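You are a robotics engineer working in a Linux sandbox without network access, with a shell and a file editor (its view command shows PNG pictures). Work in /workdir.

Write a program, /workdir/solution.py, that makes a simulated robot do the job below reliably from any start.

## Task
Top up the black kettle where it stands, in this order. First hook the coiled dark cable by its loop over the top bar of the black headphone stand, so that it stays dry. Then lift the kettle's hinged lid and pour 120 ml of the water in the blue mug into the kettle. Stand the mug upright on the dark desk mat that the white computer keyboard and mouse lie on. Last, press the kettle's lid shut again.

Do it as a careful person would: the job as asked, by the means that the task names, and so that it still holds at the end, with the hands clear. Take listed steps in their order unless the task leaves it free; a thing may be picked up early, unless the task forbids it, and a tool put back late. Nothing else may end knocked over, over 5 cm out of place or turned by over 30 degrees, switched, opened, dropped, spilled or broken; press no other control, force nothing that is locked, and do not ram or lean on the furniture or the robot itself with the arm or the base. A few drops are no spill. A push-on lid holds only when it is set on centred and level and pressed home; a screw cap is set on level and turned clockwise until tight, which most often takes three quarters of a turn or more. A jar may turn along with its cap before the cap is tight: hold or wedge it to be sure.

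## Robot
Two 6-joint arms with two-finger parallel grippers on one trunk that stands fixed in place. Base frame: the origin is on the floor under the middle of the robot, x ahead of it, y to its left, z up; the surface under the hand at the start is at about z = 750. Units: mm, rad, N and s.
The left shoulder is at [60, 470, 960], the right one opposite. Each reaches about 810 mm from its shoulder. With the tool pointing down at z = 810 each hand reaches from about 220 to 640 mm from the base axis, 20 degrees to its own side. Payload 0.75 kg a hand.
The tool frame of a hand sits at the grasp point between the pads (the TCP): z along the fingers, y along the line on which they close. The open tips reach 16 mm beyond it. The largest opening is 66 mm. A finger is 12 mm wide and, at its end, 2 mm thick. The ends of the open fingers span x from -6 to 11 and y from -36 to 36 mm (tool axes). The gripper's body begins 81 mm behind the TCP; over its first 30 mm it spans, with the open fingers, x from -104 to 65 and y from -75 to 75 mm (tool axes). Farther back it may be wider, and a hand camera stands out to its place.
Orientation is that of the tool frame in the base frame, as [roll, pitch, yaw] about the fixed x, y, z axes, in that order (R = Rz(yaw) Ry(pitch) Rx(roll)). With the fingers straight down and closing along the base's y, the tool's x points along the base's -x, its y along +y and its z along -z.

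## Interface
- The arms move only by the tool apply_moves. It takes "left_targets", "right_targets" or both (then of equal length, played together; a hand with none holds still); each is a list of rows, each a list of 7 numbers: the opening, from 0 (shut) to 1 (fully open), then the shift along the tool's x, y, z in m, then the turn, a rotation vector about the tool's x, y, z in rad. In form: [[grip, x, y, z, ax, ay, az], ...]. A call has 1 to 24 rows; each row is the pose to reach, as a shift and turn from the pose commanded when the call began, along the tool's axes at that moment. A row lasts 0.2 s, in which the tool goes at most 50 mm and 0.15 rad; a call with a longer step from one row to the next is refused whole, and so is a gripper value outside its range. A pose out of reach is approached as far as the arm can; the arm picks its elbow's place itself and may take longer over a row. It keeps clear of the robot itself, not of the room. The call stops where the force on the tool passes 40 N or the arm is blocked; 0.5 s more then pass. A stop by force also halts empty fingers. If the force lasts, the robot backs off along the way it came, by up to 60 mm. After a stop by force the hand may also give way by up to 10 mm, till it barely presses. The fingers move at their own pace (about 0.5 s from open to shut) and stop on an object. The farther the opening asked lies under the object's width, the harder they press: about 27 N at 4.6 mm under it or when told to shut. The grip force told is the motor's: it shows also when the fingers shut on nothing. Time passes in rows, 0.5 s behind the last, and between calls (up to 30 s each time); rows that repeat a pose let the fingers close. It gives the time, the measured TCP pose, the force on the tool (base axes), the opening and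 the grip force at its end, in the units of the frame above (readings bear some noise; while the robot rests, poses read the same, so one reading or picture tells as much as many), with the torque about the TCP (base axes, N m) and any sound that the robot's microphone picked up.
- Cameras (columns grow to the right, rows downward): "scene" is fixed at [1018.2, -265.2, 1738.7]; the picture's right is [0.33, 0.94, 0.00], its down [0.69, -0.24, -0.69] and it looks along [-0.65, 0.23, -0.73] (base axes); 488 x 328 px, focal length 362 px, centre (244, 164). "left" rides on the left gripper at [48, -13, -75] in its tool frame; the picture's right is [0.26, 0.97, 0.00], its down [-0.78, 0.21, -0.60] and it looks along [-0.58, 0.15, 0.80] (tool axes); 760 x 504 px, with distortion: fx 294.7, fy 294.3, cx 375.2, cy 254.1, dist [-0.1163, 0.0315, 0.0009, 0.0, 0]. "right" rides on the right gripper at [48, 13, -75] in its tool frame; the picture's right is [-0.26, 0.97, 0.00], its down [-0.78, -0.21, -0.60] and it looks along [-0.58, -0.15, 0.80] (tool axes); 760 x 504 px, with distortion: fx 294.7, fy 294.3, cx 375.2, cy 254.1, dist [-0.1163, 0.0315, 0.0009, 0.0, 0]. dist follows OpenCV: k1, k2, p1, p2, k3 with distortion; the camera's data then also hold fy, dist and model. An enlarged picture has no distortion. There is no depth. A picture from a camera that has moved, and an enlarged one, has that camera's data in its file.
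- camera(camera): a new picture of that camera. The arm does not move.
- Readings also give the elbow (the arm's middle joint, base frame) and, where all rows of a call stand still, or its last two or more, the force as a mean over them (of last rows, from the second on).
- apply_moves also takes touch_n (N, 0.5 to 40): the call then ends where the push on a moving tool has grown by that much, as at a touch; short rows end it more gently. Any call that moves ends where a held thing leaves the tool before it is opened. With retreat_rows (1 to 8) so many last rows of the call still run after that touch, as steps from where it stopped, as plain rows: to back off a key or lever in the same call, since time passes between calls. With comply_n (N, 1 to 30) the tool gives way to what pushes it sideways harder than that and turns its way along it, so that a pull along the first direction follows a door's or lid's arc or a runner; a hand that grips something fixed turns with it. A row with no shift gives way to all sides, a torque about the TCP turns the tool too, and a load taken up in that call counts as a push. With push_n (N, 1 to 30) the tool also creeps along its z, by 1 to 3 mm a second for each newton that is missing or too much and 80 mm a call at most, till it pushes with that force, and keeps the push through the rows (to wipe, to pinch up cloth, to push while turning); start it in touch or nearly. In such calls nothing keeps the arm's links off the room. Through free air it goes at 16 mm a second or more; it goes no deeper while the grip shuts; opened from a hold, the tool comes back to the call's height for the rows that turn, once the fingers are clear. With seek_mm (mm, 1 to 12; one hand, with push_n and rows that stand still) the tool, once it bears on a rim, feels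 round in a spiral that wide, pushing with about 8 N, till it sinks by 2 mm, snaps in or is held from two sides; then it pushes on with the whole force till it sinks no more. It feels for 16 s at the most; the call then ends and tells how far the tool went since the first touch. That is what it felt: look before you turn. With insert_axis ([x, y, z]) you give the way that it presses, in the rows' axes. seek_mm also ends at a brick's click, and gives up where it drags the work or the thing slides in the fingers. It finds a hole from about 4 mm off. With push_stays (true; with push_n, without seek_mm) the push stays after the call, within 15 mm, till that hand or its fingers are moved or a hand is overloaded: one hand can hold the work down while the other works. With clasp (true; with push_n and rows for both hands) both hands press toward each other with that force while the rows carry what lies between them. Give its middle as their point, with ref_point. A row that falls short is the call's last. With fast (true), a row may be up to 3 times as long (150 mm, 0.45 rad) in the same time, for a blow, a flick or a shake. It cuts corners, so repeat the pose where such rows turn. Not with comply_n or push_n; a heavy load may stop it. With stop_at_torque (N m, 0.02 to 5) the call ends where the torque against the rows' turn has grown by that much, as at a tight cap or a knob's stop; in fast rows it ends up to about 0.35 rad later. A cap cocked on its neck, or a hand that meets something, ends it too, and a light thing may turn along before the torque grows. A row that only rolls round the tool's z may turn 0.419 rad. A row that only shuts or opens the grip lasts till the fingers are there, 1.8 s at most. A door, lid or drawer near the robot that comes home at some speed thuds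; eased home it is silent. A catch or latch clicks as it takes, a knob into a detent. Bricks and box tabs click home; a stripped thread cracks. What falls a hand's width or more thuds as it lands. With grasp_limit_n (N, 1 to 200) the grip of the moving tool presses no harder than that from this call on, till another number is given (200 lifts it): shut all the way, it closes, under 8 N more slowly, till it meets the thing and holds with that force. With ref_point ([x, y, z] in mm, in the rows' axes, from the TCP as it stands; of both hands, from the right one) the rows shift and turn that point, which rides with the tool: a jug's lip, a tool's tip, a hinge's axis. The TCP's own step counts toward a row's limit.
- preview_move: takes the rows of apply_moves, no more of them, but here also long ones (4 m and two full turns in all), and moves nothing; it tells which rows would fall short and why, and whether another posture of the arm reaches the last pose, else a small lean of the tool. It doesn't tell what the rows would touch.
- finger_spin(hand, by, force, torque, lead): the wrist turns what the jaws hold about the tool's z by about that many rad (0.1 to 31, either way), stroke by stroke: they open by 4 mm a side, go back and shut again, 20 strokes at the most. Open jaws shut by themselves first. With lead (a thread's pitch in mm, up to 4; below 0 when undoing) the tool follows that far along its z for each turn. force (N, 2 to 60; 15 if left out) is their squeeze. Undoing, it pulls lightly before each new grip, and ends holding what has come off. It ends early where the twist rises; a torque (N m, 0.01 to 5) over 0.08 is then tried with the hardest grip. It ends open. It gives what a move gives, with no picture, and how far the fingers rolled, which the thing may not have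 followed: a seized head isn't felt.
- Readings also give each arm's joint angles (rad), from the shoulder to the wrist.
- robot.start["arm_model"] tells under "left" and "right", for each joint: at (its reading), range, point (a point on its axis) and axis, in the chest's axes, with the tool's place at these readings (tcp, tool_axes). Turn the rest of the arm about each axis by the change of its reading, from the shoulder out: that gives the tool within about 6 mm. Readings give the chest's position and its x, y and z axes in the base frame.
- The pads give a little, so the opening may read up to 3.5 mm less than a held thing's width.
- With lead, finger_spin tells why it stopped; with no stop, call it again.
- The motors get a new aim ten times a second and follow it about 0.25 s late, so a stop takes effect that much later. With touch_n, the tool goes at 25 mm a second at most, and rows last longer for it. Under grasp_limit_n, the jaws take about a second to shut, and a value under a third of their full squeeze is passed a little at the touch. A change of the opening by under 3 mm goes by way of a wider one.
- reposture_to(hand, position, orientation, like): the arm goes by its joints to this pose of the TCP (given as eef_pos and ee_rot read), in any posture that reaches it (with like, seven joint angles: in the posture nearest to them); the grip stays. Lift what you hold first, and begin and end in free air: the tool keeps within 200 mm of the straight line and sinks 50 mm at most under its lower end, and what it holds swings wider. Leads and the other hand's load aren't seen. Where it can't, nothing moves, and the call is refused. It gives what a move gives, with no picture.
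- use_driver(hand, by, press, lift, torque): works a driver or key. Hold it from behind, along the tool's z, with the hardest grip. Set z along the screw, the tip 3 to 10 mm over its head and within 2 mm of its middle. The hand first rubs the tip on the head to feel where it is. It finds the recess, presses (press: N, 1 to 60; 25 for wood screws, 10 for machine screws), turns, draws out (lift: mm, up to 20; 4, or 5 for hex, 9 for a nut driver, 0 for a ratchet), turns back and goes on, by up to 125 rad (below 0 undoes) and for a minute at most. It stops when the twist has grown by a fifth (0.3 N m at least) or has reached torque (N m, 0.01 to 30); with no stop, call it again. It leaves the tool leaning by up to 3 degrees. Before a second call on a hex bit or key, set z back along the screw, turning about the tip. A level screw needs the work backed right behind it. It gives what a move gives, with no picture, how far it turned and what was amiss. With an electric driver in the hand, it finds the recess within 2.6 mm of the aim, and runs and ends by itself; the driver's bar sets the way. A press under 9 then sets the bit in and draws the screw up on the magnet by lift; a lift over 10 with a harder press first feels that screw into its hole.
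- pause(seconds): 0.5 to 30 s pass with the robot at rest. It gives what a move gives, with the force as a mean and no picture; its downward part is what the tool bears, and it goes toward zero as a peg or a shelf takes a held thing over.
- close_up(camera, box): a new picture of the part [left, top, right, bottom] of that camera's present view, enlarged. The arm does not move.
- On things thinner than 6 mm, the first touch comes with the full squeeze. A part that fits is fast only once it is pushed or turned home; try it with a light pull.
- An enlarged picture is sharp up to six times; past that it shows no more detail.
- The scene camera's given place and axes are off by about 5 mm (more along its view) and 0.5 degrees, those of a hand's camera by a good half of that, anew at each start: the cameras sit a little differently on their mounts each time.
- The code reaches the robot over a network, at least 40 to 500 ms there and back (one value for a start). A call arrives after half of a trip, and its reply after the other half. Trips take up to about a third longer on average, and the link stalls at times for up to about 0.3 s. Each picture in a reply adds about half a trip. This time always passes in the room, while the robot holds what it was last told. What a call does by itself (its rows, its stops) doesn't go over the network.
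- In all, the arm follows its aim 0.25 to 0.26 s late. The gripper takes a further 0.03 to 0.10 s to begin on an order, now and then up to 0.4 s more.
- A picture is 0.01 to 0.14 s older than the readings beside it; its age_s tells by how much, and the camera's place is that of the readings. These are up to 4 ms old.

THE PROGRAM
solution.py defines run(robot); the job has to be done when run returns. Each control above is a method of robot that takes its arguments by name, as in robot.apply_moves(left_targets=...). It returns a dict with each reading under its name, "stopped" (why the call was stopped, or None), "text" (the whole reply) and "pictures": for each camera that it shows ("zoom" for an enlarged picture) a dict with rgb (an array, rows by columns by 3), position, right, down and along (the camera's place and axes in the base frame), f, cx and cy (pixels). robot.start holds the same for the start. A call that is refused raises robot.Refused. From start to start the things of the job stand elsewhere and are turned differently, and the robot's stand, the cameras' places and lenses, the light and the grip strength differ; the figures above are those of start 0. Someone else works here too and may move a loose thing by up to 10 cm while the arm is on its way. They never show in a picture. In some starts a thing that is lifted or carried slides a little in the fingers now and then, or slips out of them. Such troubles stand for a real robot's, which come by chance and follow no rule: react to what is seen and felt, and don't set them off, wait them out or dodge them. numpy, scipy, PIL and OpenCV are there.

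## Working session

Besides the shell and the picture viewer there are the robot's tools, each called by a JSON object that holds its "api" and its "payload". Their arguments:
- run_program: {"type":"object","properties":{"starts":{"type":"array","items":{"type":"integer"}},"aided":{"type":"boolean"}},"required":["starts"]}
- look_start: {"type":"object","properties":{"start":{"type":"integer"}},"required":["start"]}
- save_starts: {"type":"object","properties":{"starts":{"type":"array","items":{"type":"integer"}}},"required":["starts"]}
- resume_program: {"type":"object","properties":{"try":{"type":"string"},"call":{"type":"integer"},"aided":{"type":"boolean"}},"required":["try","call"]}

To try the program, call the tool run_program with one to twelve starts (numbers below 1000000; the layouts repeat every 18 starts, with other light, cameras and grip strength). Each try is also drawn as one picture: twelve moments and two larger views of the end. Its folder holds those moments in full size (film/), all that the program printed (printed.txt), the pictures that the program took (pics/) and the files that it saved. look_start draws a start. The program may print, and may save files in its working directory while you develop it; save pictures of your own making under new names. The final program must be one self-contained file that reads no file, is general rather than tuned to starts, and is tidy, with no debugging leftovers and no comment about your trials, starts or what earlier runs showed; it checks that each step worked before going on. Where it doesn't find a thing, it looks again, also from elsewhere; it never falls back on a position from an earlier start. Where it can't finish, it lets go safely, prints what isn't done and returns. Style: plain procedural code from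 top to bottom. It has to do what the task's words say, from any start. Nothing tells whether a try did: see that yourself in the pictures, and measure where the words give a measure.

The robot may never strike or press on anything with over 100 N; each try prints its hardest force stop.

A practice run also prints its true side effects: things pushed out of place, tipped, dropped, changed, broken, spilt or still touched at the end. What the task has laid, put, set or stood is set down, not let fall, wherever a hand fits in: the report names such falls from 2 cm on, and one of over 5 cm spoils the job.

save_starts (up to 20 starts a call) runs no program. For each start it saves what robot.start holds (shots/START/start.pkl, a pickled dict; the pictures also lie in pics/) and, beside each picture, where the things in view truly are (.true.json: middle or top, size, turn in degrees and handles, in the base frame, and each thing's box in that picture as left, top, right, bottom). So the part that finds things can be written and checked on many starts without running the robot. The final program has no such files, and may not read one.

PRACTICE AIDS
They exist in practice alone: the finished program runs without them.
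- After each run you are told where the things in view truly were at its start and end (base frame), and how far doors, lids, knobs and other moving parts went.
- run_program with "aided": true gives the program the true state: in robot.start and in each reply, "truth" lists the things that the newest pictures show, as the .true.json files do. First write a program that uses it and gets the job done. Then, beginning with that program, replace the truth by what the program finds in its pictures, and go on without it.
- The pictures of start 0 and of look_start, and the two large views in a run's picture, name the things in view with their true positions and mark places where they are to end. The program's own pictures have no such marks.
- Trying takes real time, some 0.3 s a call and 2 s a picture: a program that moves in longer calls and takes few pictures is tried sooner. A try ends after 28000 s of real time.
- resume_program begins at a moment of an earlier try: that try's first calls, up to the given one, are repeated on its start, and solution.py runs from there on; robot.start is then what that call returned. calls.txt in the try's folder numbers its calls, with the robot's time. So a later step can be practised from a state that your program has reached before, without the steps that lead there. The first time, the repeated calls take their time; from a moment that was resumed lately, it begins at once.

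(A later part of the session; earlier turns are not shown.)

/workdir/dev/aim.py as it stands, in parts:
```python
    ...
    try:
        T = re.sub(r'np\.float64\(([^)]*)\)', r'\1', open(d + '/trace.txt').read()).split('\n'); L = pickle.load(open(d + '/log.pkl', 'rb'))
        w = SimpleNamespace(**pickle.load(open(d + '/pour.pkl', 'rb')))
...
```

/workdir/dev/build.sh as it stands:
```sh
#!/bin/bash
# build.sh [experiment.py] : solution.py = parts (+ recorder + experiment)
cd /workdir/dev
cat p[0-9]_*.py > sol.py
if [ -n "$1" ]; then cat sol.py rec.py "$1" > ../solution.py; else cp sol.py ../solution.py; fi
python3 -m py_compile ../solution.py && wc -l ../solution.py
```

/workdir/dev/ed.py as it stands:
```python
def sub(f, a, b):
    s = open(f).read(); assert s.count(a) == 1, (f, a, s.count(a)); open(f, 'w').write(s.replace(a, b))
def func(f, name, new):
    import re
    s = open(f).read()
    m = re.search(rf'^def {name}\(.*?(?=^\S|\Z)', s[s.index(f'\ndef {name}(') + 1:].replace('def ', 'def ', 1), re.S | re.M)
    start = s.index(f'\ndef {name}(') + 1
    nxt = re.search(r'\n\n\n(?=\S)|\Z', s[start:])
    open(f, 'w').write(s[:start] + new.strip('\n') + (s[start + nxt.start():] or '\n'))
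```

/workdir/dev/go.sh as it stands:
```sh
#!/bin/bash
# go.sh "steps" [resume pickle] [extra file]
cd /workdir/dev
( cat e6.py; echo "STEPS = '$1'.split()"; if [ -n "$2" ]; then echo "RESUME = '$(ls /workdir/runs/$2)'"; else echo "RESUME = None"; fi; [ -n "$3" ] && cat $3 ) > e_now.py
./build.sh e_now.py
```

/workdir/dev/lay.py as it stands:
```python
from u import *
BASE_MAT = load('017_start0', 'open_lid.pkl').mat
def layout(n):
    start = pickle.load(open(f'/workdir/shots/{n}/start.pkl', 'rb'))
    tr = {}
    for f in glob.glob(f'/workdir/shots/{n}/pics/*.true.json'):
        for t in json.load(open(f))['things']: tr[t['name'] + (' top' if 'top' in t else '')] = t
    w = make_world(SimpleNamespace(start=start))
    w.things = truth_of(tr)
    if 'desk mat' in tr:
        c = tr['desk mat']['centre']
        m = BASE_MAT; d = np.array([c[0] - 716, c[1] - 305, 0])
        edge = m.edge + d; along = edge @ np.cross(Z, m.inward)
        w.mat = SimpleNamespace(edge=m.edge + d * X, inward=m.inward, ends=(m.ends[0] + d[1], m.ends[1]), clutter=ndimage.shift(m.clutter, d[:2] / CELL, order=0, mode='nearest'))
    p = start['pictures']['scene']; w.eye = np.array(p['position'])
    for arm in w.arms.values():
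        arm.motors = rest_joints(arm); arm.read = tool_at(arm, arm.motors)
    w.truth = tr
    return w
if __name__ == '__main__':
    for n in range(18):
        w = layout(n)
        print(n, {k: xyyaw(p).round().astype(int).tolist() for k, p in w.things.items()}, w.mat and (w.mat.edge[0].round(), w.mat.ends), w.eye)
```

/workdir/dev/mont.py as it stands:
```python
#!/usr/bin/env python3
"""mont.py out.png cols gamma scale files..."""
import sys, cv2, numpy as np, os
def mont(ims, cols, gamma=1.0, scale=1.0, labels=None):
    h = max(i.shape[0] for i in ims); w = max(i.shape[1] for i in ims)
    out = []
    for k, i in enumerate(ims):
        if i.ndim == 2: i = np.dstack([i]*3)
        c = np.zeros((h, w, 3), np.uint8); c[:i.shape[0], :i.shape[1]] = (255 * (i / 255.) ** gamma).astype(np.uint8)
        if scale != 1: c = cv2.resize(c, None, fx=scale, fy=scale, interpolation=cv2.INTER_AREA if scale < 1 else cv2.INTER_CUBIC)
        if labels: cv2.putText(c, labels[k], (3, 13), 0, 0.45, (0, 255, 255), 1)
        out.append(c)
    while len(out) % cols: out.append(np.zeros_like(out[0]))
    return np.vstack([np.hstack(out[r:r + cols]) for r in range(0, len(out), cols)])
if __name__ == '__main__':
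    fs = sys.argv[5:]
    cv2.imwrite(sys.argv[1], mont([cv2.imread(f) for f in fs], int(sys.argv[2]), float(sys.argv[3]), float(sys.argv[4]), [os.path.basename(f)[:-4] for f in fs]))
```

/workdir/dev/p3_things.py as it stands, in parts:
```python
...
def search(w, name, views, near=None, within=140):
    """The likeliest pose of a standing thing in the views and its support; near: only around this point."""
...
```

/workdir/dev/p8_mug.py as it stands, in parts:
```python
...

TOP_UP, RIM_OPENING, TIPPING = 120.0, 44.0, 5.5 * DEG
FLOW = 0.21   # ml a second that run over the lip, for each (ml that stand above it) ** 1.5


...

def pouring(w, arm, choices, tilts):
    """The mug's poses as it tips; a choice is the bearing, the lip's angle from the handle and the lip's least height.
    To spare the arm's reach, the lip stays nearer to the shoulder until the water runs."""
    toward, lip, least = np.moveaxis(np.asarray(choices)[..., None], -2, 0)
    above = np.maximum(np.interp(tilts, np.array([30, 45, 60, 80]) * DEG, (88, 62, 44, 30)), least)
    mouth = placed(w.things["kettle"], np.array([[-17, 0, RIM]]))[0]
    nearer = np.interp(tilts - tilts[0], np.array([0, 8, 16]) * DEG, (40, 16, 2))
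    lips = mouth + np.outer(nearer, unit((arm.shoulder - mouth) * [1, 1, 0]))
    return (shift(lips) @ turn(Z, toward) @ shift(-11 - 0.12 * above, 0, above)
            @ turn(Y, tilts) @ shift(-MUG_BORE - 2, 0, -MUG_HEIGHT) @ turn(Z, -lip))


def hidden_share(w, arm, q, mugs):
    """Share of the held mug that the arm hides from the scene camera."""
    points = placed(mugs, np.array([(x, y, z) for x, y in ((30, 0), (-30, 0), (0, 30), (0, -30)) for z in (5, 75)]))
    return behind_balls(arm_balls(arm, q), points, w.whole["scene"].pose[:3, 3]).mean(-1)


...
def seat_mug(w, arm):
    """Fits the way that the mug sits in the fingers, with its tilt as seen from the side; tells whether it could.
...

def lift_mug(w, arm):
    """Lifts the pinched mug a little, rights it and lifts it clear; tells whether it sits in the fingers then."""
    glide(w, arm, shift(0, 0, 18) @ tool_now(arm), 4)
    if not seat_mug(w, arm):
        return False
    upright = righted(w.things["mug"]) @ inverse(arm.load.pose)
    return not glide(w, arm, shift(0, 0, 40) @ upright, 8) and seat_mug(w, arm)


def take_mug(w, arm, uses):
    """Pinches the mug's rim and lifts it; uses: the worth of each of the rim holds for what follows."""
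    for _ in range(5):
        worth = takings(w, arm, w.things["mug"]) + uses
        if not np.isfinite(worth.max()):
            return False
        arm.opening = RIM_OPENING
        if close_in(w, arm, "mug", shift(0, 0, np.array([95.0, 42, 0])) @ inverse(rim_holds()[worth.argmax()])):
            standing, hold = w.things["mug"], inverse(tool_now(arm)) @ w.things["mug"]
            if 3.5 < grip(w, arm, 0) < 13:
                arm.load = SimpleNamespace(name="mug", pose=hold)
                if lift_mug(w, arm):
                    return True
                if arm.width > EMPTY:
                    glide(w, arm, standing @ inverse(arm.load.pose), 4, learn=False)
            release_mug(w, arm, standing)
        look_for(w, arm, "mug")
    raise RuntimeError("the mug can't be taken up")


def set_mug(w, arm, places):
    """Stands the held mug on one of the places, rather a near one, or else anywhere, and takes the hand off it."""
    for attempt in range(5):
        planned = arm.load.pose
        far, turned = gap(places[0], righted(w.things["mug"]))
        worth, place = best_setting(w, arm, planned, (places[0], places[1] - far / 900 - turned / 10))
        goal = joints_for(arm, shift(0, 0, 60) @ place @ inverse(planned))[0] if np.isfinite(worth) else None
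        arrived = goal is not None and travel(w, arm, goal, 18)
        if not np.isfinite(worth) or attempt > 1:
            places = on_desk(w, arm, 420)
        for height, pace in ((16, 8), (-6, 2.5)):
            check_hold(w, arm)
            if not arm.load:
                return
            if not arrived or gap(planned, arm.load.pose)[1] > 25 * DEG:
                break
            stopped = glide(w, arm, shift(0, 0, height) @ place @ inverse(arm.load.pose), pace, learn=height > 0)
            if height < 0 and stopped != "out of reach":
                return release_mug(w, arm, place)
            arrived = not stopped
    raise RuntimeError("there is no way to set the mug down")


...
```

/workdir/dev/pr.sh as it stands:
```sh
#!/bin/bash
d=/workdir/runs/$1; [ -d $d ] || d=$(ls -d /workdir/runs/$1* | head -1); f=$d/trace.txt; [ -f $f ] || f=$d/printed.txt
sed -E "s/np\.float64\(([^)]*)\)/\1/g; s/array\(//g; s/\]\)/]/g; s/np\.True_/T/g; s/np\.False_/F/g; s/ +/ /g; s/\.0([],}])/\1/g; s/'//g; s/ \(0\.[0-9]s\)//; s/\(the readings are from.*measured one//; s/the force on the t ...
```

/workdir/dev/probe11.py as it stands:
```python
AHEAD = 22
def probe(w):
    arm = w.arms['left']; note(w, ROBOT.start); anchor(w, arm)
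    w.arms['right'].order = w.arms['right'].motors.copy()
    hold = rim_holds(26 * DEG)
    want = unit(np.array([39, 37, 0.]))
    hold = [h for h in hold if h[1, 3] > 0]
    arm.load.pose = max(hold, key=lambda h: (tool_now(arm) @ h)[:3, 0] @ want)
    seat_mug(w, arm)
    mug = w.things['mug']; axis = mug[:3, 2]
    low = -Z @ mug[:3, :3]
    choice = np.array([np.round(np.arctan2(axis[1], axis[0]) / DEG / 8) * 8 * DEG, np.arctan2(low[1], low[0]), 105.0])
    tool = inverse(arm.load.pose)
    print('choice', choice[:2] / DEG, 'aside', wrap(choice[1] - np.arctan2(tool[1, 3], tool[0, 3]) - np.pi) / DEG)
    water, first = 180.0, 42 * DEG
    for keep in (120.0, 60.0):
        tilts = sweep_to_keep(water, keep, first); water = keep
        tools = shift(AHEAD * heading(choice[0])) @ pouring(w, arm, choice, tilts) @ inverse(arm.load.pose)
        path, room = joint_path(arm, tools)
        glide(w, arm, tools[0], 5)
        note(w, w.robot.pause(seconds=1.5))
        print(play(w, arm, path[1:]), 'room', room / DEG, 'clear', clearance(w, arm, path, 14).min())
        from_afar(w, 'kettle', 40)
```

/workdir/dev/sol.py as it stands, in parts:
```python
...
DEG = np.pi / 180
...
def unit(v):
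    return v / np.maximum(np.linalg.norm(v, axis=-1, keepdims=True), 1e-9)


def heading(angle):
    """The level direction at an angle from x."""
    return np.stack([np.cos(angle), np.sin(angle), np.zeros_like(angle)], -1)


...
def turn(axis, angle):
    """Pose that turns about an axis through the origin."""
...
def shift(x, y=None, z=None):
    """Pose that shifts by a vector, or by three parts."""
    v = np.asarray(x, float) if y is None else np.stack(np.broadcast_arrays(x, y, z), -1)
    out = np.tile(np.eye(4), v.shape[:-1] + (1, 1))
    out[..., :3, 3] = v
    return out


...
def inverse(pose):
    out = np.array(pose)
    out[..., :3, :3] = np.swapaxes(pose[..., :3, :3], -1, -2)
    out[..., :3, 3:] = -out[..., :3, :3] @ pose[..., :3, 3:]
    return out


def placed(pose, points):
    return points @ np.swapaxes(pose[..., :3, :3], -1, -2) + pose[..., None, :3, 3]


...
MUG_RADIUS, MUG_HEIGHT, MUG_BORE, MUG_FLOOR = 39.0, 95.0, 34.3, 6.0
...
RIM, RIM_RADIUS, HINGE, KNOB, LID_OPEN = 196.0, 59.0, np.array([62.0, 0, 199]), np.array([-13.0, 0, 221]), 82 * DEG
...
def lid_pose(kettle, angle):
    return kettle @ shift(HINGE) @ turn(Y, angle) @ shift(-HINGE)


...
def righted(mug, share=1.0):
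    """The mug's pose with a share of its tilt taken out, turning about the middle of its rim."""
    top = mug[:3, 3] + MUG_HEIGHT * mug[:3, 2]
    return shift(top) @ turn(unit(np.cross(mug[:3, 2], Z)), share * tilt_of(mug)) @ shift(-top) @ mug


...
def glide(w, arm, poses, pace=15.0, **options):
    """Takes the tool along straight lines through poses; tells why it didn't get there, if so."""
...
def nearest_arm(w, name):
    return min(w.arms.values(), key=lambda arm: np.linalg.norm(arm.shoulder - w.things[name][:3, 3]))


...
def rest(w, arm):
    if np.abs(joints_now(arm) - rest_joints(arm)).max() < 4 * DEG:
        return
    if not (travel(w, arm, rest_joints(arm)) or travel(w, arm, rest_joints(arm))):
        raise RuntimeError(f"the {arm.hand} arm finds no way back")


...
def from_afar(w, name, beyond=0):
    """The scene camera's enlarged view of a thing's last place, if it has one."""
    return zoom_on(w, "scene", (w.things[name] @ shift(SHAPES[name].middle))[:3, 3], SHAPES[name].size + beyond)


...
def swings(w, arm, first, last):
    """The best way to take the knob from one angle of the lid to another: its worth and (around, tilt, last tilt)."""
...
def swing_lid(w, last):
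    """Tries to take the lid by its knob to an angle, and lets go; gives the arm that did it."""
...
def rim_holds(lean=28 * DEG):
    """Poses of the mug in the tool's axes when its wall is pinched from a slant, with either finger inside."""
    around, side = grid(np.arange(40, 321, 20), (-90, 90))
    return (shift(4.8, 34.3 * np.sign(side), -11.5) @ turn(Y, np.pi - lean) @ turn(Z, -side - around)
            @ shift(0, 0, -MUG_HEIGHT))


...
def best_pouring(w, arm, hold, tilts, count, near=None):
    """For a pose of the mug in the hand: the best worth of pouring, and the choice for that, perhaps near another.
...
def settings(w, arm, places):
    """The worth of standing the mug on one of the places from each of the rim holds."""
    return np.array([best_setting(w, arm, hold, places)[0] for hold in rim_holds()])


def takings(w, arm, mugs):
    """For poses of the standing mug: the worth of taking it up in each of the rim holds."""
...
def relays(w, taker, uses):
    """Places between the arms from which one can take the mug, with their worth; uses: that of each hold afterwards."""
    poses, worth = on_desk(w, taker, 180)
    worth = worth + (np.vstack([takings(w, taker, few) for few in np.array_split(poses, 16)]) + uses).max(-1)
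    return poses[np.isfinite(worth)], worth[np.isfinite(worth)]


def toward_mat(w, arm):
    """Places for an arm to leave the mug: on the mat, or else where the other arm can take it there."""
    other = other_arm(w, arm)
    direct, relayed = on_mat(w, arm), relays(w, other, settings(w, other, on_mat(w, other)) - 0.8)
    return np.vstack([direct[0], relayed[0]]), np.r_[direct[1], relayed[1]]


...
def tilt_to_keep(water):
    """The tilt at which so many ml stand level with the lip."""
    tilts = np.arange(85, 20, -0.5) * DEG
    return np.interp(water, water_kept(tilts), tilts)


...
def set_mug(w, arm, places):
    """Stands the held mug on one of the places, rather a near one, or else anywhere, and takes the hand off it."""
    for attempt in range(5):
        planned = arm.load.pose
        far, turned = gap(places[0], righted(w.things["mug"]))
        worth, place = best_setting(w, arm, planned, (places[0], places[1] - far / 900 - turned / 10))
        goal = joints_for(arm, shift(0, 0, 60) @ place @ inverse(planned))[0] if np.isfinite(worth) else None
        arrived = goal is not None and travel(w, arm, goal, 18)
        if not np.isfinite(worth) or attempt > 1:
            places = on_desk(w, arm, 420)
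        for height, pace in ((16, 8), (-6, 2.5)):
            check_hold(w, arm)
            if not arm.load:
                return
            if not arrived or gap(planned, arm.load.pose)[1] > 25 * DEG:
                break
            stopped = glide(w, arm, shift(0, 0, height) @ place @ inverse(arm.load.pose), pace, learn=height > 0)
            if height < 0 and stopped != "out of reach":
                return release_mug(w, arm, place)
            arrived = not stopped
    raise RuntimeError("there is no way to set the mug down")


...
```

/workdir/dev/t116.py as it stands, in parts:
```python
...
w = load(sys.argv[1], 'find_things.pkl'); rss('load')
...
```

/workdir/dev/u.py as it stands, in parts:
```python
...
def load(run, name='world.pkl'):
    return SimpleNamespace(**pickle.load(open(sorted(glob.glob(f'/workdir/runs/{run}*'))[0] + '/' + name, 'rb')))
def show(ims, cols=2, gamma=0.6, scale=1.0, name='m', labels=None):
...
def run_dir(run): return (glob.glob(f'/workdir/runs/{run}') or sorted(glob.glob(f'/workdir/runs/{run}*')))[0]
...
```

View /workdir/pics/m.png

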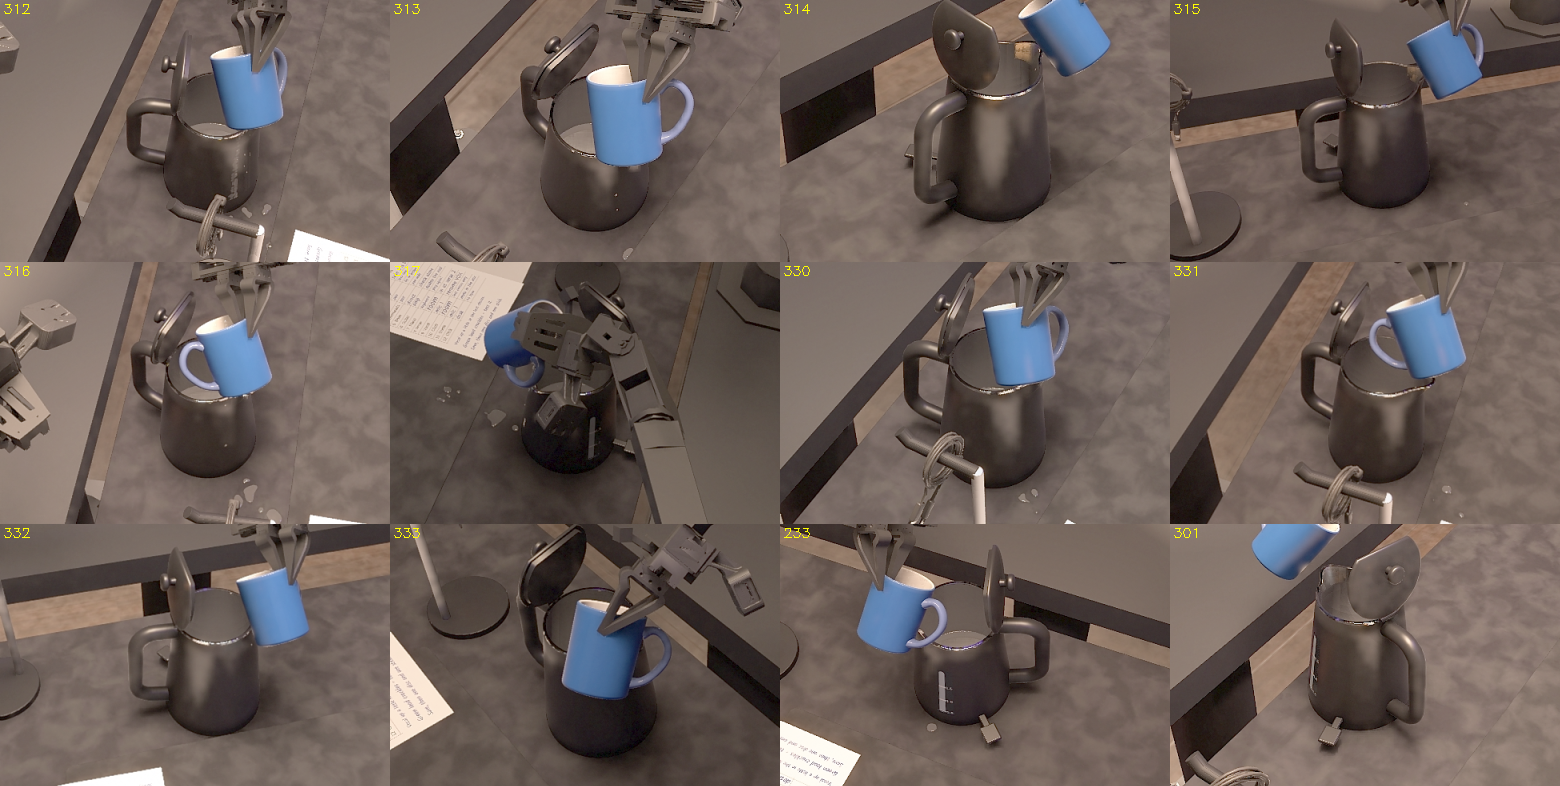

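```bash
cd /workdir/dev; cat ed.py; python3 - <<'E'
s = open('p8_mug.py').read()
a = s.index('def pouring('); b = s.index('def hidden_share')
s = s[:a] + '''def pouring(w, arm, choices, tilts):
    """The mug's poses as it tips; a choice is the bearing, the lip's angle from the handle and the lip's least height.
    To spare the arm's reach, the lip begins nearer to the shoulder. It draws back from the stream only gently."""
    toward, lip, least = np.moveaxis(np.asarray(choices)[..., None], -2, 0)
    above = np.maximum(np.interp(tilts, np.array([30, 45, 60, 80]) * DEG, (88, 62, 44, 30)), least)
    mouth = placed(w.things["kettle"], np.array([[-17, 0, RIM]]))[0]
    homeward = unit((arm.shoulder - mouth) * [1, 1, 0])
    nearer = np.interp(tilts - tilts[0], np.array([0, 8, 16]) * DEG, (40, 16, 2))
    ahead = (np.interp(tilts - tilts[0], (0, 24 * DEG), (40, 14)) - nearer) * np.maximum(heading(toward) @ homeward, 0)
    return (shift(mouth + np.outer(nearer, homeward)) @ turn(Z, toward) @ shift(ahead - 11 - 0.12 * above, 0, above)
            @ turn(Y, tilts) @ shift(-MUG_BORE - 2, 0, -MUG_HEIGHT) @ turn(Z, -lip))


''' + s[b:]
open('p8_mug.py', 'w').write(s)
E
sed -i 's/^AHEAD = .*/AHEAD = 0/' probe11.py; ./go.sh probe 048_start334/take_mug.pkl probe11.py; cat t116.py | head -40
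```

```text
def sub(f, a, b):
    s = open(f).read(); assert s.count(a) == 1, (f, a, s.count(a)); open(f, 'w').write(s.replace(a, b))
def func(f, name, new):
    import re
    s = open(f).read()
    m = re.search(rf'^def {name}\(.*?(?=^\S|\Z)', s[s.index(f'\ndef {name}(') + 1:].replace('def ', 'def ', 1), re.S | re.M)
    start = s.index(f'\ndef {name}(') + 1
    nxt = re.search(r'\n\n\n(?=\S)|\Z', s[start:])
    open(f, 'w').write(s[:start] + new.strip('\n') + (s[start + nxt.start():] or '\n'))
2190 ../solution.py
def rss(label):
    print(label, int(s['VmRSS'].split()[0]) // 1024, '/', int(s['VmHWM'].split()[0]) // 1024, end='; ', flush=True)
from u import *
import sol
w = load(sys.argv[1], 'find_things.pkl'); rss('load')
old = dict(w.things); w.things = {}; w.mat = None
w.chart = leather(*from_above([v for v in w.views if v.camera == 'scene'])); rss('chart')
find_things(w); rss('find')
print({k: round(float(np.abs(w.things[k] - old[k]).max()), 3) for k in old})
plan_cable(w, w.arms['right']); rss('plan_cable')
best_hanging(w, w.arms['right'], inverse(cable_grasps()[40]), 400); rss('hanging')
swings(w, w.arms['left'], 0, 80 * DEG); rss('swings')
w.lid = 80 * DEG; del w.things['cable']; tilts = np.linspace(42, 76, 5) * DEG
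for arm in w.arms.values():
    ends = toward_mat(w, arm); rss('toward_mat')
    uses = np.array([best_pouring(w, arm, h, tilts, 400)[0] for h in rim_holds()]); rss('pourings')
    relays(w, arm, uses); rss('relays')
    arm.load = SimpleNamespace(name='mug', pose=rim_holds()[3]); carries(arm, rest_joints(arm) + 0.2); rss('carries')
    best_setting(w, arm, rim_holds()[0], on_desk(w, arm, 420)); rss('on_desk'); arm.load = None
search(w, 'mug', [v for v in w.views if v.camera == 'scene']); rss('search')
```

{"api": "resume_program", "payload": {"try": "046_start334", "call": 118}}

```text
start 334: the program ran to its end; ended at 329 s after 11 calls; force stops 0; side effects: mug blue tipped; mug blue is still touched; picture: runs/054_start334/film.png
truly, at the start (base frame, mm): coiled cable middle [248.0, -232.0, 757.0], turned -54.0 degrees; headphone stand top [423.0, -302.0, 1021.0], turned -90.0 degrees; kettle lid middle [349.0, -30.0, 949.0], turned to -0.0 degrees (shut 0.0, open 82.0); mug middle [302.0, 188.0, 797.0], turned 143.0 degrees; kettle middle [323.0, -20.0, 848.0], turned 159.0 degrees; desk mat middle [666.0, 305.0, 751.0], turned -91.0 degrees; headphone stand middle [435.0, -301.0, 891.0], turned -90.0 degrees; kettle switch middle [335.0, 79.0, 772.0], turned to -0.0 degrees (shut 0.0, open 14.0)
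truly, at the end (base frame, mm): coiled cable middle [424.0, -299.0, 978.0], turned 89.0 degrees; headphone stand top [423.0, -302.0, 1021.0], turned -90.0 degrees; kettle lid middle [302.0, -12.0, 1006.0], turned to 81.8 degrees (shut 0.0, open 82.0); mug middle [400.0, -64.0, 1041.0], turned 37.0 degrees; kettle middle [322.0, -20.0, 848.0], turned 159.0 degrees; desk mat middle [666.0, 305.0, 751.0], turned -91.0 degrees; kettle switch middle [335.0, 79.0, 772.0], turned to 0.0 degrees (shut 0.0, open 14.0); headphone stand middle [435.0, -301.0, 891.0], turned -90.0 degrees
truly, parts that move: kettle lid turns from 0 (shut) to 82 (open) degrees: -0 at the start, -0 to 81.8 on the way, 81.8 at the end; kettle switch turns from 0 (shut) to 14 (open) degrees: -0 at the start, -0 to -0 on the way, 0 at the end
```

```bash
cd /workdir/dev; cat > last2.py <<'E'
from u import *
fs = [f for r in sys.argv[1:] for f in sorted(glob.glob(run_dir(r) + '/pics/*zoom.png'))[-2:]]
show([cv2.imread(f)[..., ::-1] for f in fs], min(len(fs), 4), 0.6, 0.8, labels=[f[14:17] + f[-13:] for f in fs])
E
./pr.sh 054 | grep -E "room|STOP"; python3 last2.py 054
```

```text
None room 9.927788447509249 clear 21.2
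None room 9.927788447509249 clear 8.550088444984524
```

View /workdir/pics/m.png

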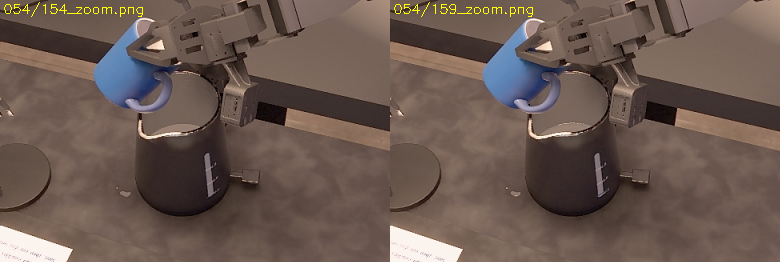

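```bash
cd /workdir/dev; python3 - <<'E'
from ed import *
f = 'p8_mug.py'
sub(f, '''    nearer = np.interp(tilts - tilts[0], np.array([0, 8, 16]) * DEG, (40, 16, 2))
    ahead = (np.interp(tilts - tilts[0], (0, 24 * DEG), (40, 14)) - nearer) * np.maximum(heading(toward) @ homeward, 0)
''', '''    tipped = (tilts - tilts[0]) / DEG
    nearer = np.interp(tipped, (0, 8, 16), (40, 16, 2))
    ahead = (np.interp(tipped, (0, 22, 40), (40, 17, 5)) - nearer) * np.maximum(heading(toward) @ homeward, 0)
''')
sub(f, '''TOP_UP, RIM_OPENING, TIPPING = 120.0, 44.0, 5.5 * DEG
''', '''TOP_UP, RIM_OPENING, TIPPING = 120.0, 44.0, 5.5 * DEG
HOVER = 38.0  # the height of the mug's foot over the desk when it is lifted clear
''')
sub(f, '''    upright = righted(w.things["mug"]) @ inverse(arm.load.pose)
    return not glide(w, arm, shift(0, 0, 40) @ upright, 8) and seat_mug(w, arm)
''', '''    upright = righted(w.things["mug"])
    clear = shift(0, 0, standing[2, 3] + HOVER - upright[2, 3]) @ upright
    return not glide(w, arm, clear @ inverse(arm.load.pose), 8) and seat_mug(w, arm)
''')
sub(f, 'def lift_mug(w, arm):', 'def lift_mug(w, arm, standing):')
sub(f, 'if lift_mug(w, arm):', 'if lift_mug(w, arm, standing):')
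sub(f, 'shift(0, 0, 60) @ place @ inverse(planned))[0]', 'shift(0, 0, HOVER) @ place @ inverse(planned))[0]')
E
sed -n '1,/^def fit_kettle/p' p7_lid.py; sed -n '/^def see_lid/,/^def swing_lid/p' p7_lid.py | head -20; sed -n '/^def shut_lid/,$p' p7_lid.py; sed -n 66,140p ../runs/045_start301/calls.txt | awk '{printf "%s:%s%s ", $1, $2, substr($4,1,2)}'; echo; ./pr.sh 048_start301 | sed -n '/== open_lid/,/== top_up/p' | grep -v refit | cut -c1-150
```

```text
# ---------------------------------------------------------------- the lid

KNOB_OPENING, LID_WIDE = 48.0, 70 * DEG


def swings(w, arm, first, last):
    """The best way to take the knob from one angle of the lid to another: its worth and (around, tilt, last tilt)."""
    around, tilt, slip = grid(np.arange(0, 360, 15), np.arange(-60, 61, 12), np.arange(-60, 61, 15))
    keep = np.abs(tilt + slip) < 65 * DEG
    choices = np.column_stack([around, tilt, tilt + slip])[keep]
    angles = np.linspace(first, last, 6)
    poses = knob_poses(w.things["kettle"], choices, angles)
    back = shift(0, 0, np.array([-25.0, -50]))
    q, room = joint_path(arm, np.concatenate([poses[:, :1] @ back[::-1], poses, poses[:, -1:] @ back], 1))
    askew = np.abs(np.sin(choices[:, 0]))
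    worth = ease(room, 15 * DEG) - 0.25 * askew ** 2 - 0.3 * (choices[:, 1:] ** 2).sum(1) - 0.2 * slip[keep] ** 2
    tried = ranked(worth, 150)
    if not len(tried):
        return -np.inf, None
    total, known = worth[tried], w.lid
    for column, w.lid in enumerate(np.r_[first, first, angles, last, last]):
        total = total + ease(clearance(w, arm, q[tried, column], KNOB_OPENING, touched=["lid"]) - 3, 15) / 4
    w.lid = known
    return total.max(), choices[tried[total.argmax()]]


def knob_poses(kettle, choices, angles):
    """Tool poses that hold the knob at each angle of the lid, while it swivels between the pads."""
    share = (angles - angles[0]) / (angles[-1] - angles[0])
    tilt = choices[..., 1:2] + (choices[..., 2:] - choices[..., 1:2]) * share
    knob = lid_pose(kettle, angles) @ shift(KNOB)
    return knob @ turn(Z, choices[..., :1]) @ turn(Y, np.pi + tilt) @ shift(-1.5, 0, -3)


def see_lid(w, arm):
    """Looks at the kettle from above and finds its place and the angle of its lid."""
    for attempt in range(3):
        view = watch(w, arm, w.things["kettle"][:3, 3] + (RIM + 30) * Z, 150 + 30 * attempt, (35, 50, 65))
        if view and fit_kettle(w, view):
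            return
        look_for(w, arm, "kettle")
    raise RuntimeError("the kettle's lid can't be seen")


def lid_support(view, kettle, angle):
    """A lid that is nearly shut counts only as far as its knob shows, as its edge is much like the kettle's rim."""
    lid = lid_pose(kettle, angle)
    whole, knob = (support([view], [(shape, lid)], [(KETTLE, kettle)], 2) for shape in (LID, LID_KNOB))
    return whole if angle > 20 * DEG else min(whole, 2 * knob)


def fit_kettle(w, view):
def see_lid(w, arm):
    """Looks at the kettle from above and finds its place and the angle of its lid."""
    for attempt in range(3):
        view = watch(w, arm, w.things["kettle"][:3, 3] + (RIM + 30) * Z, 150 + 30 * attempt, (35, 50, 65))
        if view and fit_kettle(w, view):
            return
        look_for(w, arm, "kettle")
    raise RuntimeError("the kettle's lid can't be seen")


def lid_support(view, kettle, angle):
    """A lid that is nearly shut counts only as far as its knob shows, as its edge is much like the kettle's rim."""
    lid = lid_pose(kettle, angle)
    whole, knob = (support([view], [(shape, lid)], [(KETTLE, kettle)], 2) for shape in (LID, LID_KNOB))
    return whole if angle > 20 * DEG else min(whole, 2 * knob)


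def fit_kettle(w, view):
    """Fits the kettle's place and the angle of its lid to a view, if it shows them; in doubt the lid is as it was."""
    def parts(x):
def shut_lid(w):
    for _ in range(4):
        arm = swing_lid(w, 0.0) if w.lid > 8 * DEG else nearest_arm(w, "kettle")
        if w.lid <= 8 * DEG:
            press_lid(w, arm)
        see_lid(w, arm)
        if w.lid < 3.5 * DEG:
            return rest(w, arm)
    raise RuntimeError("the kettle's lid doesn't shut")


66:173.1ca 67:175.0ap 68:175.1ca 69:177.0ap 70:179.8ap 71:184.5ap 72:189.1ap 73:193.7ap 74:196.7ap 75:197.7re 76:199.1ap 77:201.4ap 78:204.3ap 79:204.3ca 80:209.0ap 81:213.4ap 82:217.3ap 83:221.1ap 84:221.2ca 85:223.3ap 86:223.4ca 87:225.3ap 88:228.1ap 89:232.7ap 90:237.3ap 91:241.9ap 92:246.5ap 93:247.9ap 94:250.1ap 95:255.3ap 96:255.3ca 97:261.1ap 98:262.1ap 99:266.0ap 100:269.8ap 101:269.9ca 102:272.0ap 103:272.1ca 104:274.0ap 105:276.6ap 106:281.0ap 107:285.4ap 108:289.8ap 109:294.2ap 110:295.6ap 111:297.9ap 112:303.1ap 113:303.1ca 114:308.8ap 115:309.8ap 116:313.1ap 117:313.2ca 118:315.3ap 119:315.4ca 120:317.3ap 121:319.9ap 122:324.6ap 123:329.2ap 124:333.8ap 125:335.6ap 126:337.8ap 127:339.2ap 128:339.3ca 129:343.2ap 130:346.0ap 131:346.1ca 132:346.4cl 133:349.6ap 134:371.6ap 135:371.7ca 136:377.4ap 137:378.4ap 138:378.5ca 139:381.1ap 140:381.2ca 
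== open_lid
 [63] travel left -> True
 [63] swings 0.0 1.3962634015954636 left -> (-inf False)
 [63] swings 0.0 1.3962634015954636 right -> (-0.58 [300. 36. 51.])
 [65] travel right -> True
 [66] confirm kettle -> (True 0.66 [348.9 13.7 -20.4] 753.2 {[382 -2 848] -20 t0})
 [67] glide 10 right -> ([-2.03 0.88 1.51] F [-11.2 -15.2 -4.2] w 47.9)
 [68] confirm kettle -> (True 0.64 [350.9  14.1 -17.5] 753.9 {[382 -2 848] -20 t0})
 [69] glide 10 right -> ([-1.65 1.08 1.47] F [-10.2 -15.6 -2.6] w 47.9)
 [70] grip 0 right -> 22.3
 [74] glide 8 right -> ([-0.14 -0.46 -2.71] F [1.9 2.9 2.6] w 20.5)
 SOUND call 75 heard: click
 [75] grip 48.0 right -> 48.5
 [76] glide 10 right -> ([0.19 -0.33 1.34] F [1.2 1.5 5] w 48.5)
 [77] travel 45 right -> True
 [78] watch 150 right -> True
 [78] fit_kettle -> (True 0.64 [348.  10.2  -15.2] -0.2 {[353 8 949] now: -0})
 [80] travel right -> True
 [80] swings -0.0033653855093256045 1.3962634015954636 left -> (-inf False)
 [80] swings -0.0033653855093256045 1.3962634015954636 right -> (-0.63 [285. 36. 51.])
 [82] travel right -> True
 [83] confirm kettle -> (True 0.6 [348.4 13.0 -16.7] 754.9 {[379 -1 848] -18 t0})
 [84] glide 10 right -> ([-1.22 -0.32 2.43] F [-5.1 -8.7 -0.2] w 48.5)
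 [85] confirm kettle -> (True 0.64 [348.3 14.1 -17.0] 753.8 {[379 -1 848] -18 t0})
 [86] glide 10 right -> ([-1.05 -1.02 -0. ] F [-10.6 -15 -2.1] w 48.5)
 [87] grip 0 right -> 23.2
 [91] glide 8 right -> ([2.68 -1.96 -4.8 ] F [-2.6 -1.2 1.8] w 23.1)
 [92] grip 48.0 right -> 48.1
 [93] glide 10 right -> ([0.93 -0.52 -5.06] F [19.2 12.5 -5.9] w 48.1)
 [94] travel 45 right -> True
 [95] watch 150 right -> True
 [95] fit_kettle -> (True 0.59 [348.7 11.6 -15.1] 82.5 {[400 -6 1006] now: 82})
 [97] travel right -> True
CHECKPOINT open_lid call 97
== top_up
```

```bash
cd /workdir/dev; cat > t121.py <<'E'
from u import *
import re
for d in sorted(glob.glob('/workdir/runs/03[7-9]*') + glob.glob('/workdir/runs/04*')):
    try: T = open(d + '/trace.txt').read(); L = pickle.load(open(d + '/log.pkl', 'rb'))
    except: continue
    if '== open_lid' not in T: continue
    S = T.split('== open_lid')[1].split('== top_up')[0]
    n = int(d.split('start')[-1]); calls = [int(c) for c in re.findall(r'\[(\d+)\] grip 0', S)]; rel = [int(c) for c in re.findall(r'\[(\d+)\] grip 48', S)]
    def lid(c): return next((round(t['now']) for t in L[c][2].get('truth', []) if t['name'] == 'kettle lid'), None)
    if len(calls) > 1 or n % 18 == 13: print(n, n % 18, [[lid(c) for c in range(a, b + 2)] for a, b in zip(calls, rel)], re.findall(r'array\(\[ *([\d. ,-]+)\]\)\)', ''.join(l for l in S.split('\n') if 'swings' in l)))
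    else: print(n % 18, [lid(c) for c in range(rel[0] - 1, rel[0] + 2)] if rel else None, end='; ')
L = pickle.load(open('/workdir/runs/048_start301/log.pkl', 'rb'))
for c in list(range(69, 77)) + list(range(86, 94)): print(c, L[c][2]['right_force'], L[c][2]['right_width'], L[c][2]['right_eef_pos'], [(t['centre'], t['yaw']) for t in L[c][2].get('truth', []) if t['name'] == 'kettle'])
E
python3 t121.py
```

```text
0 [80, 82, 82]; 1 [80, 82, 82]; 2 [82, 82, 82]; 3 [75, 75, 75]; 4 [81, 82, 82]; 5 [81, 82, 82]; 6 [80, 82, 82]; 7 [82, 82, 82]; 8 [78, 82, 82]; 9 [82, 82, 82]; 10 [78, 82, 82]; 11 [79, 80, 82]; 12 [80, 82, 82]; 85 13 [[0, 24, 52, 78, 80, 82]] ['60., -24., -54.']
14 [81, 82, 82]; 15 [82, 82, 82]; 16 [81, 82, 82]; 17 [81, 82, 82]; 0 [80, 82, 82]; 10 [79, 82, 82]; 11 [80, 80, 82]; 12 [81, 82, 82]; 1 [80, 82, 82]; 2 [82, 82, 82]; 93 3 [[0, 18, 37, 56, 74, 0, 0], [0, 20, 38, 57, 75, 75, 75]] ['270.,  48.,  63.', '270.,  48.,  63.']
4 [80, 82, 82]; 5 [79, 82, 82]; 6 [80, 82, 82]; 7 [77, 82, 82]; 8 [79, 81, 82]; 9 [82, 81, 82]; 103 13 [[0, 26, 54, 78, 80, 82]] ['60., -24., -54.']
14 [78, 82, 82]; 15 [82, 82, 82]; 16 [78, 81, 82]; 17 [76, 82, 82]; 0 [80, 82, 82]; 17 [80, 81, 82]; 0 [80, 82, 82]; 17 [80, 80, 82]; 0 [79, 82, 82]; 14 [81, 82, 82]; 1 [81, 82, 82]; 2 [81, 82, 82]; 3 [76, 82, 82]; 4 [80, 82, 82]; 5 [81, 82, 82]; 6 [82, 82, 82]; 7 [81, 82, 82]; 8 [81, 82, 82]; 9 [82, 82, 82]; 6 [81, 82, 82]; 17 [81, 82, 82]; 301 13 [[0, 19, 38, 57, 74, 0, 0], [0, 19, 39, 58, 77, 82, 82]] ['300.,  36.,  51.', '285.,  36.,  51.']
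10 [77, 81, 82]; 11 [79, 80, 82]; 69 [-10.2, -15.6, -2.6] 47.9 [332.7, 15.2, 971.2] [([382.0, -2.0, 848.0], -20.0)]
70 [-4.9, -6.6, 1.6] 22.3 [334.3, 16.6, 971.8] [([381.0, -1.0, 848.0], -19.0)]
71 [-11.1, -8.8, -2.0] 21.9 [343.1, 11.3, 990.0] [([379.0, -1.0, 848.0], -18.0)]
72 [-6.9, -3.2, -0.8] 21.5 [359.2, 6.3, 1003.8] [([379.0, -1.0, 848.0], -17.0)]
73 [-14.5, -7.8, 0.0] 21.1 [378.4, 2.0, 1011.4] [([379.0, -1.0, 848.0], -17.0)]
74 [1.9, 2.9, 2.6] 20.5 [397.1, -2.4, 1012.8] [([379.0, -1.0, 848.0], -18.0)]
75 [-3.7, -2.5, 2.6] 48.5 [397.3, -2.7, 1013.5] [([379.0, -1.0, 848.0], -18.0)]
76 [1.2, 1.5, 5.0] 48.5 [421.0, -45.2, 1001.5] [([379.0, -1.0, 848.0], -18.0)]
86 [-10.6, -15.0, -2.1] 48.5 [329.7, 14.1, 971.5] [([379.0, -1.0, 848.0], -18.0)]
87 [0.6, -5.3, 3.1] 23.2 [332.2, 15.8, 971.7] [([379.0, -1.0, 848.0], -17.0)]
88 [-12.9, -10.7, -3.7] 23.2 [341.6, 10.2, 989.4] [([379.0, 0.0, 848.0], -17.0)]
89 [-16.8, -12.6, -3.3] 23.1 [357.7, 4.9, 1003.3] [([379.0, 0.0, 848.0], -17.0)]
90 [-18.3, -13.5, -2.5] 23.1 [377.7, -0.4, 1010.7] [([379.0, 0.0, 848.0], -17.0)]
91 [-2.6, -1.2, 1.8] 23.1 [398.9, -5.1, 1011.0] [([379.0, 0.0, 848.0], -17.0)]
92 [5.6, 4.4, 3.2] 48.1 [399.2, -4.9, 1012.1] [([379.0, 0.0, 848.0], -17.0)]
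93 [19.2, 12.5, -5.9] 48.1 [420.7, -50.8, 1003.0] [([379.0, 0.0, 848.0], -17.0)]
```

```bash
cd /workdir/dev; cat > t122.py <<'E'
from u import *
import re, collections
G = collections.defaultdict(list)
for d in sorted(sum((glob.glob(f'/workdir/runs/{p}*') for p in sys.argv[1:]), [])):
    try: T = re.sub(r'np\.float64\(([^)]*)\)', r'\1', open(d + '/trace.txt').read()); L = pickle.load(open(d + '/log.pkl', 'rb'))
    except: continue
    if '== open_lid' not in T: continue
    S = T.split('== open_lid')[1].split('== top_up')[0]; ch = {}
    for l in S.split('\n'):
        m = re.search(r'swings .* (left|right) -> .*array\(\[ *([\d. ,-]+)\]', l)
        if m: ch[m.group(1)] = tuple(int(float(x)) for x in m.group(2).split(','))
        m = re.search(r'\[(\d+)\] grip 48.0 (left|right)', l)
        if m: G[round(abs(np.sin(ch[m.group(2)][0] * DEG)), 2)].append(next((round(t['now']) for t in L[int(m.group(1)) - 1][2].get('truth', []) if t['name'] == 'kettle lid'), None))
for k in sorted(G): print(k, G[k])
E
python3 t122.py 03[7-9] 04; grep -n -A3 "^def lid_pose" p3_things.py
```

```text
0.0 [80, 80, 80, 80, 80, 80, 79, 81]
0.26 [82, 81, 81, 80, 78, 82, 78, 82, 81, 79, 82, 80, 79, 80, 79, 82, 82, 76, 80, 80, 81, 80, 81, 82, 81, 82, 81, 81]
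0.5 [82, 79, 80, 81, 81, 80, 81, 77, 78, 78, 81, 81, 77, 79]
0.87 [78, 78, 74]
0.97 [77]
1.0 [75, 74, 75, 76]
77:def lid_pose(kettle, angle):
78-    return kettle @ shift(HINGE) @ turn(Y, angle) @ shift(-HINGE)
79-
80-
```

```bash
cd /workdir/dev; python3 - <<'E'
from ed import *
f = 'p7_lid.py'
func(f, 'knob_poses', '''
def knob_poses(kettle, choices, angles):
    """Tool poses that hold the knob at each angle of the lid, while it swivels between the pads.
    A rising lid trails a hand that holds it askew to the hinge, so that hand goes further."""
    share = (angles - angles[0]) / (angles[-1] - angles[0])
    tilt = choices[..., 1:2] + (choices[..., 2:] - choices[..., 1:2]) * share
    further = 0.065 * np.sin(choices[..., :1]) ** 2 * np.maximum(angles - angles[0], 0)
    knob = lid_pose(kettle, angles + further) @ shift(KNOB)
    return knob @ turn(Z, choices[..., :1]) @ turn(Y, np.pi + tilt) @ shift(-1.5, 0, -3)
''')
sub(f, '''    for _ in range(4):
        arm = swing_lid(w, LID_OPEN - 2 * DEG)
''', '''    for attempt in range(5):
        arm = swing_lid(w, LID_OPEN + (attempt - 1.5) * DEG)
''')
E
./build.sh; cat > t123.py <<'E'
from lay import *
import sol, importlib.util
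spec = importlib.util.spec_from_file_location('old', 'sol_046.py'); old = importlib.util.module_from_spec(spec); spec.loader.exec_module(old)
for n in map(int, sys.argv[1:]):
    out = []
    for m in (old, sol):
        w = layout(n); w.whole = {'scene': SimpleNamespace(pose=shift(w.eye))}
        lid = max(m.swings(w, a, 0.0, (80 if m is old else 80.5) * DEG)[0] for a in w.arms.values())
        w.lid = 82 * DEG; w.things.pop('cable', None); tilts = np.linspace(42 * DEG, tilt_to_keep(60) + 6 * DEG, 5)
        near, ways = nearest_arm(w, 'mug'), []
        for arm in w.arms.values():
            ends = m.toward_mat(w, arm)
            P = [m.best_pouring(w, arm, hold, tilts, 150) for hold in rim_holds(24 * DEG)]
            uses = m.settings(w, arm, ends) + [2 * p[0] for p in P]
            t = m.takings(w, arm, w.things['mug']) + uses
            ways.append((t.max(), arm.hand[0], P[t.argmax()]))
            places = m.relays(w, arm, uses)
            ways.append(((m.takings(w, near, w.things['mug']) + m.settings(w, near, places)).max() - 0.6, arm.hand[0] + '-relay', P[uses.argmax()]))
        b = max(ways, key=lambda x: x[0]); direct = max(x[0] for x in ways if len(x[1]) == 1)
        out.append(f'lid {lid:.2f} {b[1]} {b[0]:.2f} (direct {direct:.2f}) pour {b[2][0]:.2f} least {b[2][1][2]:.0f}')
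    print(n, ' | '.join(out), flush=True)
E
nproc; (timeout 560 python3 t123.py 0 1 2 3 4 5 6 7 8 > a.out 2>&1 &  timeout 560 python3 t123.py 9 10 11 12 13 14 15 16 17 > b.out 2>&1; wait); cat a.out b.out
```

```text
2066 ../solution.py
2
0 lid -0.52 r-relay -2.53 (direct -inf) pour -0.49 least 80 | lid -0.52 r-relay -2.55 (direct -inf) pour -0.50 least 80
1 lid -0.14 l -1.25 (direct -1.25) pour -0.62 least 30 | lid -0.14 l -1.17 (direct -1.17) pour -0.59 least 30
2 lid -0.15 l -0.42 (direct -0.42) pour -0.21 least 30 | lid -0.15 l -0.42 (direct -0.42) pour -0.21 least 30
3 lid -1.02 l -0.93 (direct -0.93) pour -0.47 least 80 | lid -1.40 l -0.97 (direct -0.97) pour -0.49 least 80
4 lid -0.13 l -0.50 (direct -0.50) pour -0.25 least 55 | lid -0.13 l -0.51 (direct -0.51) pour -0.25 least 55
5 lid -0.21 l -2.94 (direct -2.94) pour -1.47 least 105 | lid -0.21 l -3.51 (direct -3.51) pour -1.71 least 105
6 lid -0.28 l -0.79 (direct -0.79) pour -0.40 least 80 | lid -0.28 l -0.79 (direct -0.79) pour -0.40 least 80
7 lid -0.26 l -3.21 (direct -3.21) pour -1.60 least 105 | lid -0.26 l -3.84 (direct -3.84) pour -1.92 least 105
8 lid -0.22 l -0.86 (direct -0.86) pour -0.42 least 55 | lid -0.22 l -0.91 (direct -0.91) pour -0.45 least 55
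9 lid -0.30 l -0.44 (direct -0.44) pour -0.22 least 55 | lid -0.30 l -0.44 (direct -0.44) pour -0.22 least 55
10 lid -0.30 l -3.23 (direct -3.23) pour -1.62 least 105 | lid -0.30 l -3.61 (direct -3.61) pour -1.81 least 105
11 lid -0.20 l -1.33 (direct -1.33) pour -0.67 least 55 | lid -0.21 l -1.36 (direct -1.36) pour -0.68 least 55
12 lid -0.26 l -1.15 (direct -1.15) pour -0.58 least 80 | lid -0.26 l -1.15 (direct -1.15) pour -0.58 least 80
13 lid -0.59 l -0.49 (direct -0.49) pour -0.24 least 55 | lid -0.59 l -0.53 (direct -0.53) pour -0.26 least 30
14 lid -0.23 l -0.61 (direct -0.61) pour -0.30 least 80 | lid -0.26 l -0.71 (direct -0.71) pour -0.36 least 80
15 lid -0.29 l -0.49 (direct -0.49) pour -0.25 least 30 | lid -0.29 l -0.48 (direct -0.48) pour -0.24 least 30
16 lid -0.20 l -0.58 (direct -0.58) pour -0.29 least 80 | lid -0.24 l -0.58 (direct -0.58) pour -0.29 least 80
17 lid -0.29 r-relay -3.19 (direct -5.29) pour -0.30 least 55 | lid -0.29 r-relay -3.23 (direct -inf) pour -0.32 least 55
```

```bash
cd /workdir/dev; python3 - <<'E'
from ed import *
sub('p8_mug.py', '(0, 22, 40), (40, 17, 5)', '(0, 36), (40, 5)')
E
cat > probe12.py <<'E'
def puddles(w):
    for arm in w.arms.values(): rest(w, arm)
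    cv2.imwrite('puddles.png', from_afar(w, 'kettle', 70).rgb[..., ::-1].astype(np.uint8))
E
cat > pud.py <<'E'
from u import *
fs = sorted(sum((glob.glob(f'/workdir/runs/{p}*/puddles.png') for p in sys.argv[1:]), []))
show([cv2.imread(f)[..., ::-1] for f in fs], 4, 0.55, 0.8, labels=[f.split('start')[-1][:3] for f in fs])
E
./go.sh "survey find_things hang_cable open_lid top_up mug_to_mat shut_lid puddles" "" probe12.py; df -h /workdir | tail -1
```

```text
2175 ../solution.py
/dev/vda        252G   20G   62G  24% /
```

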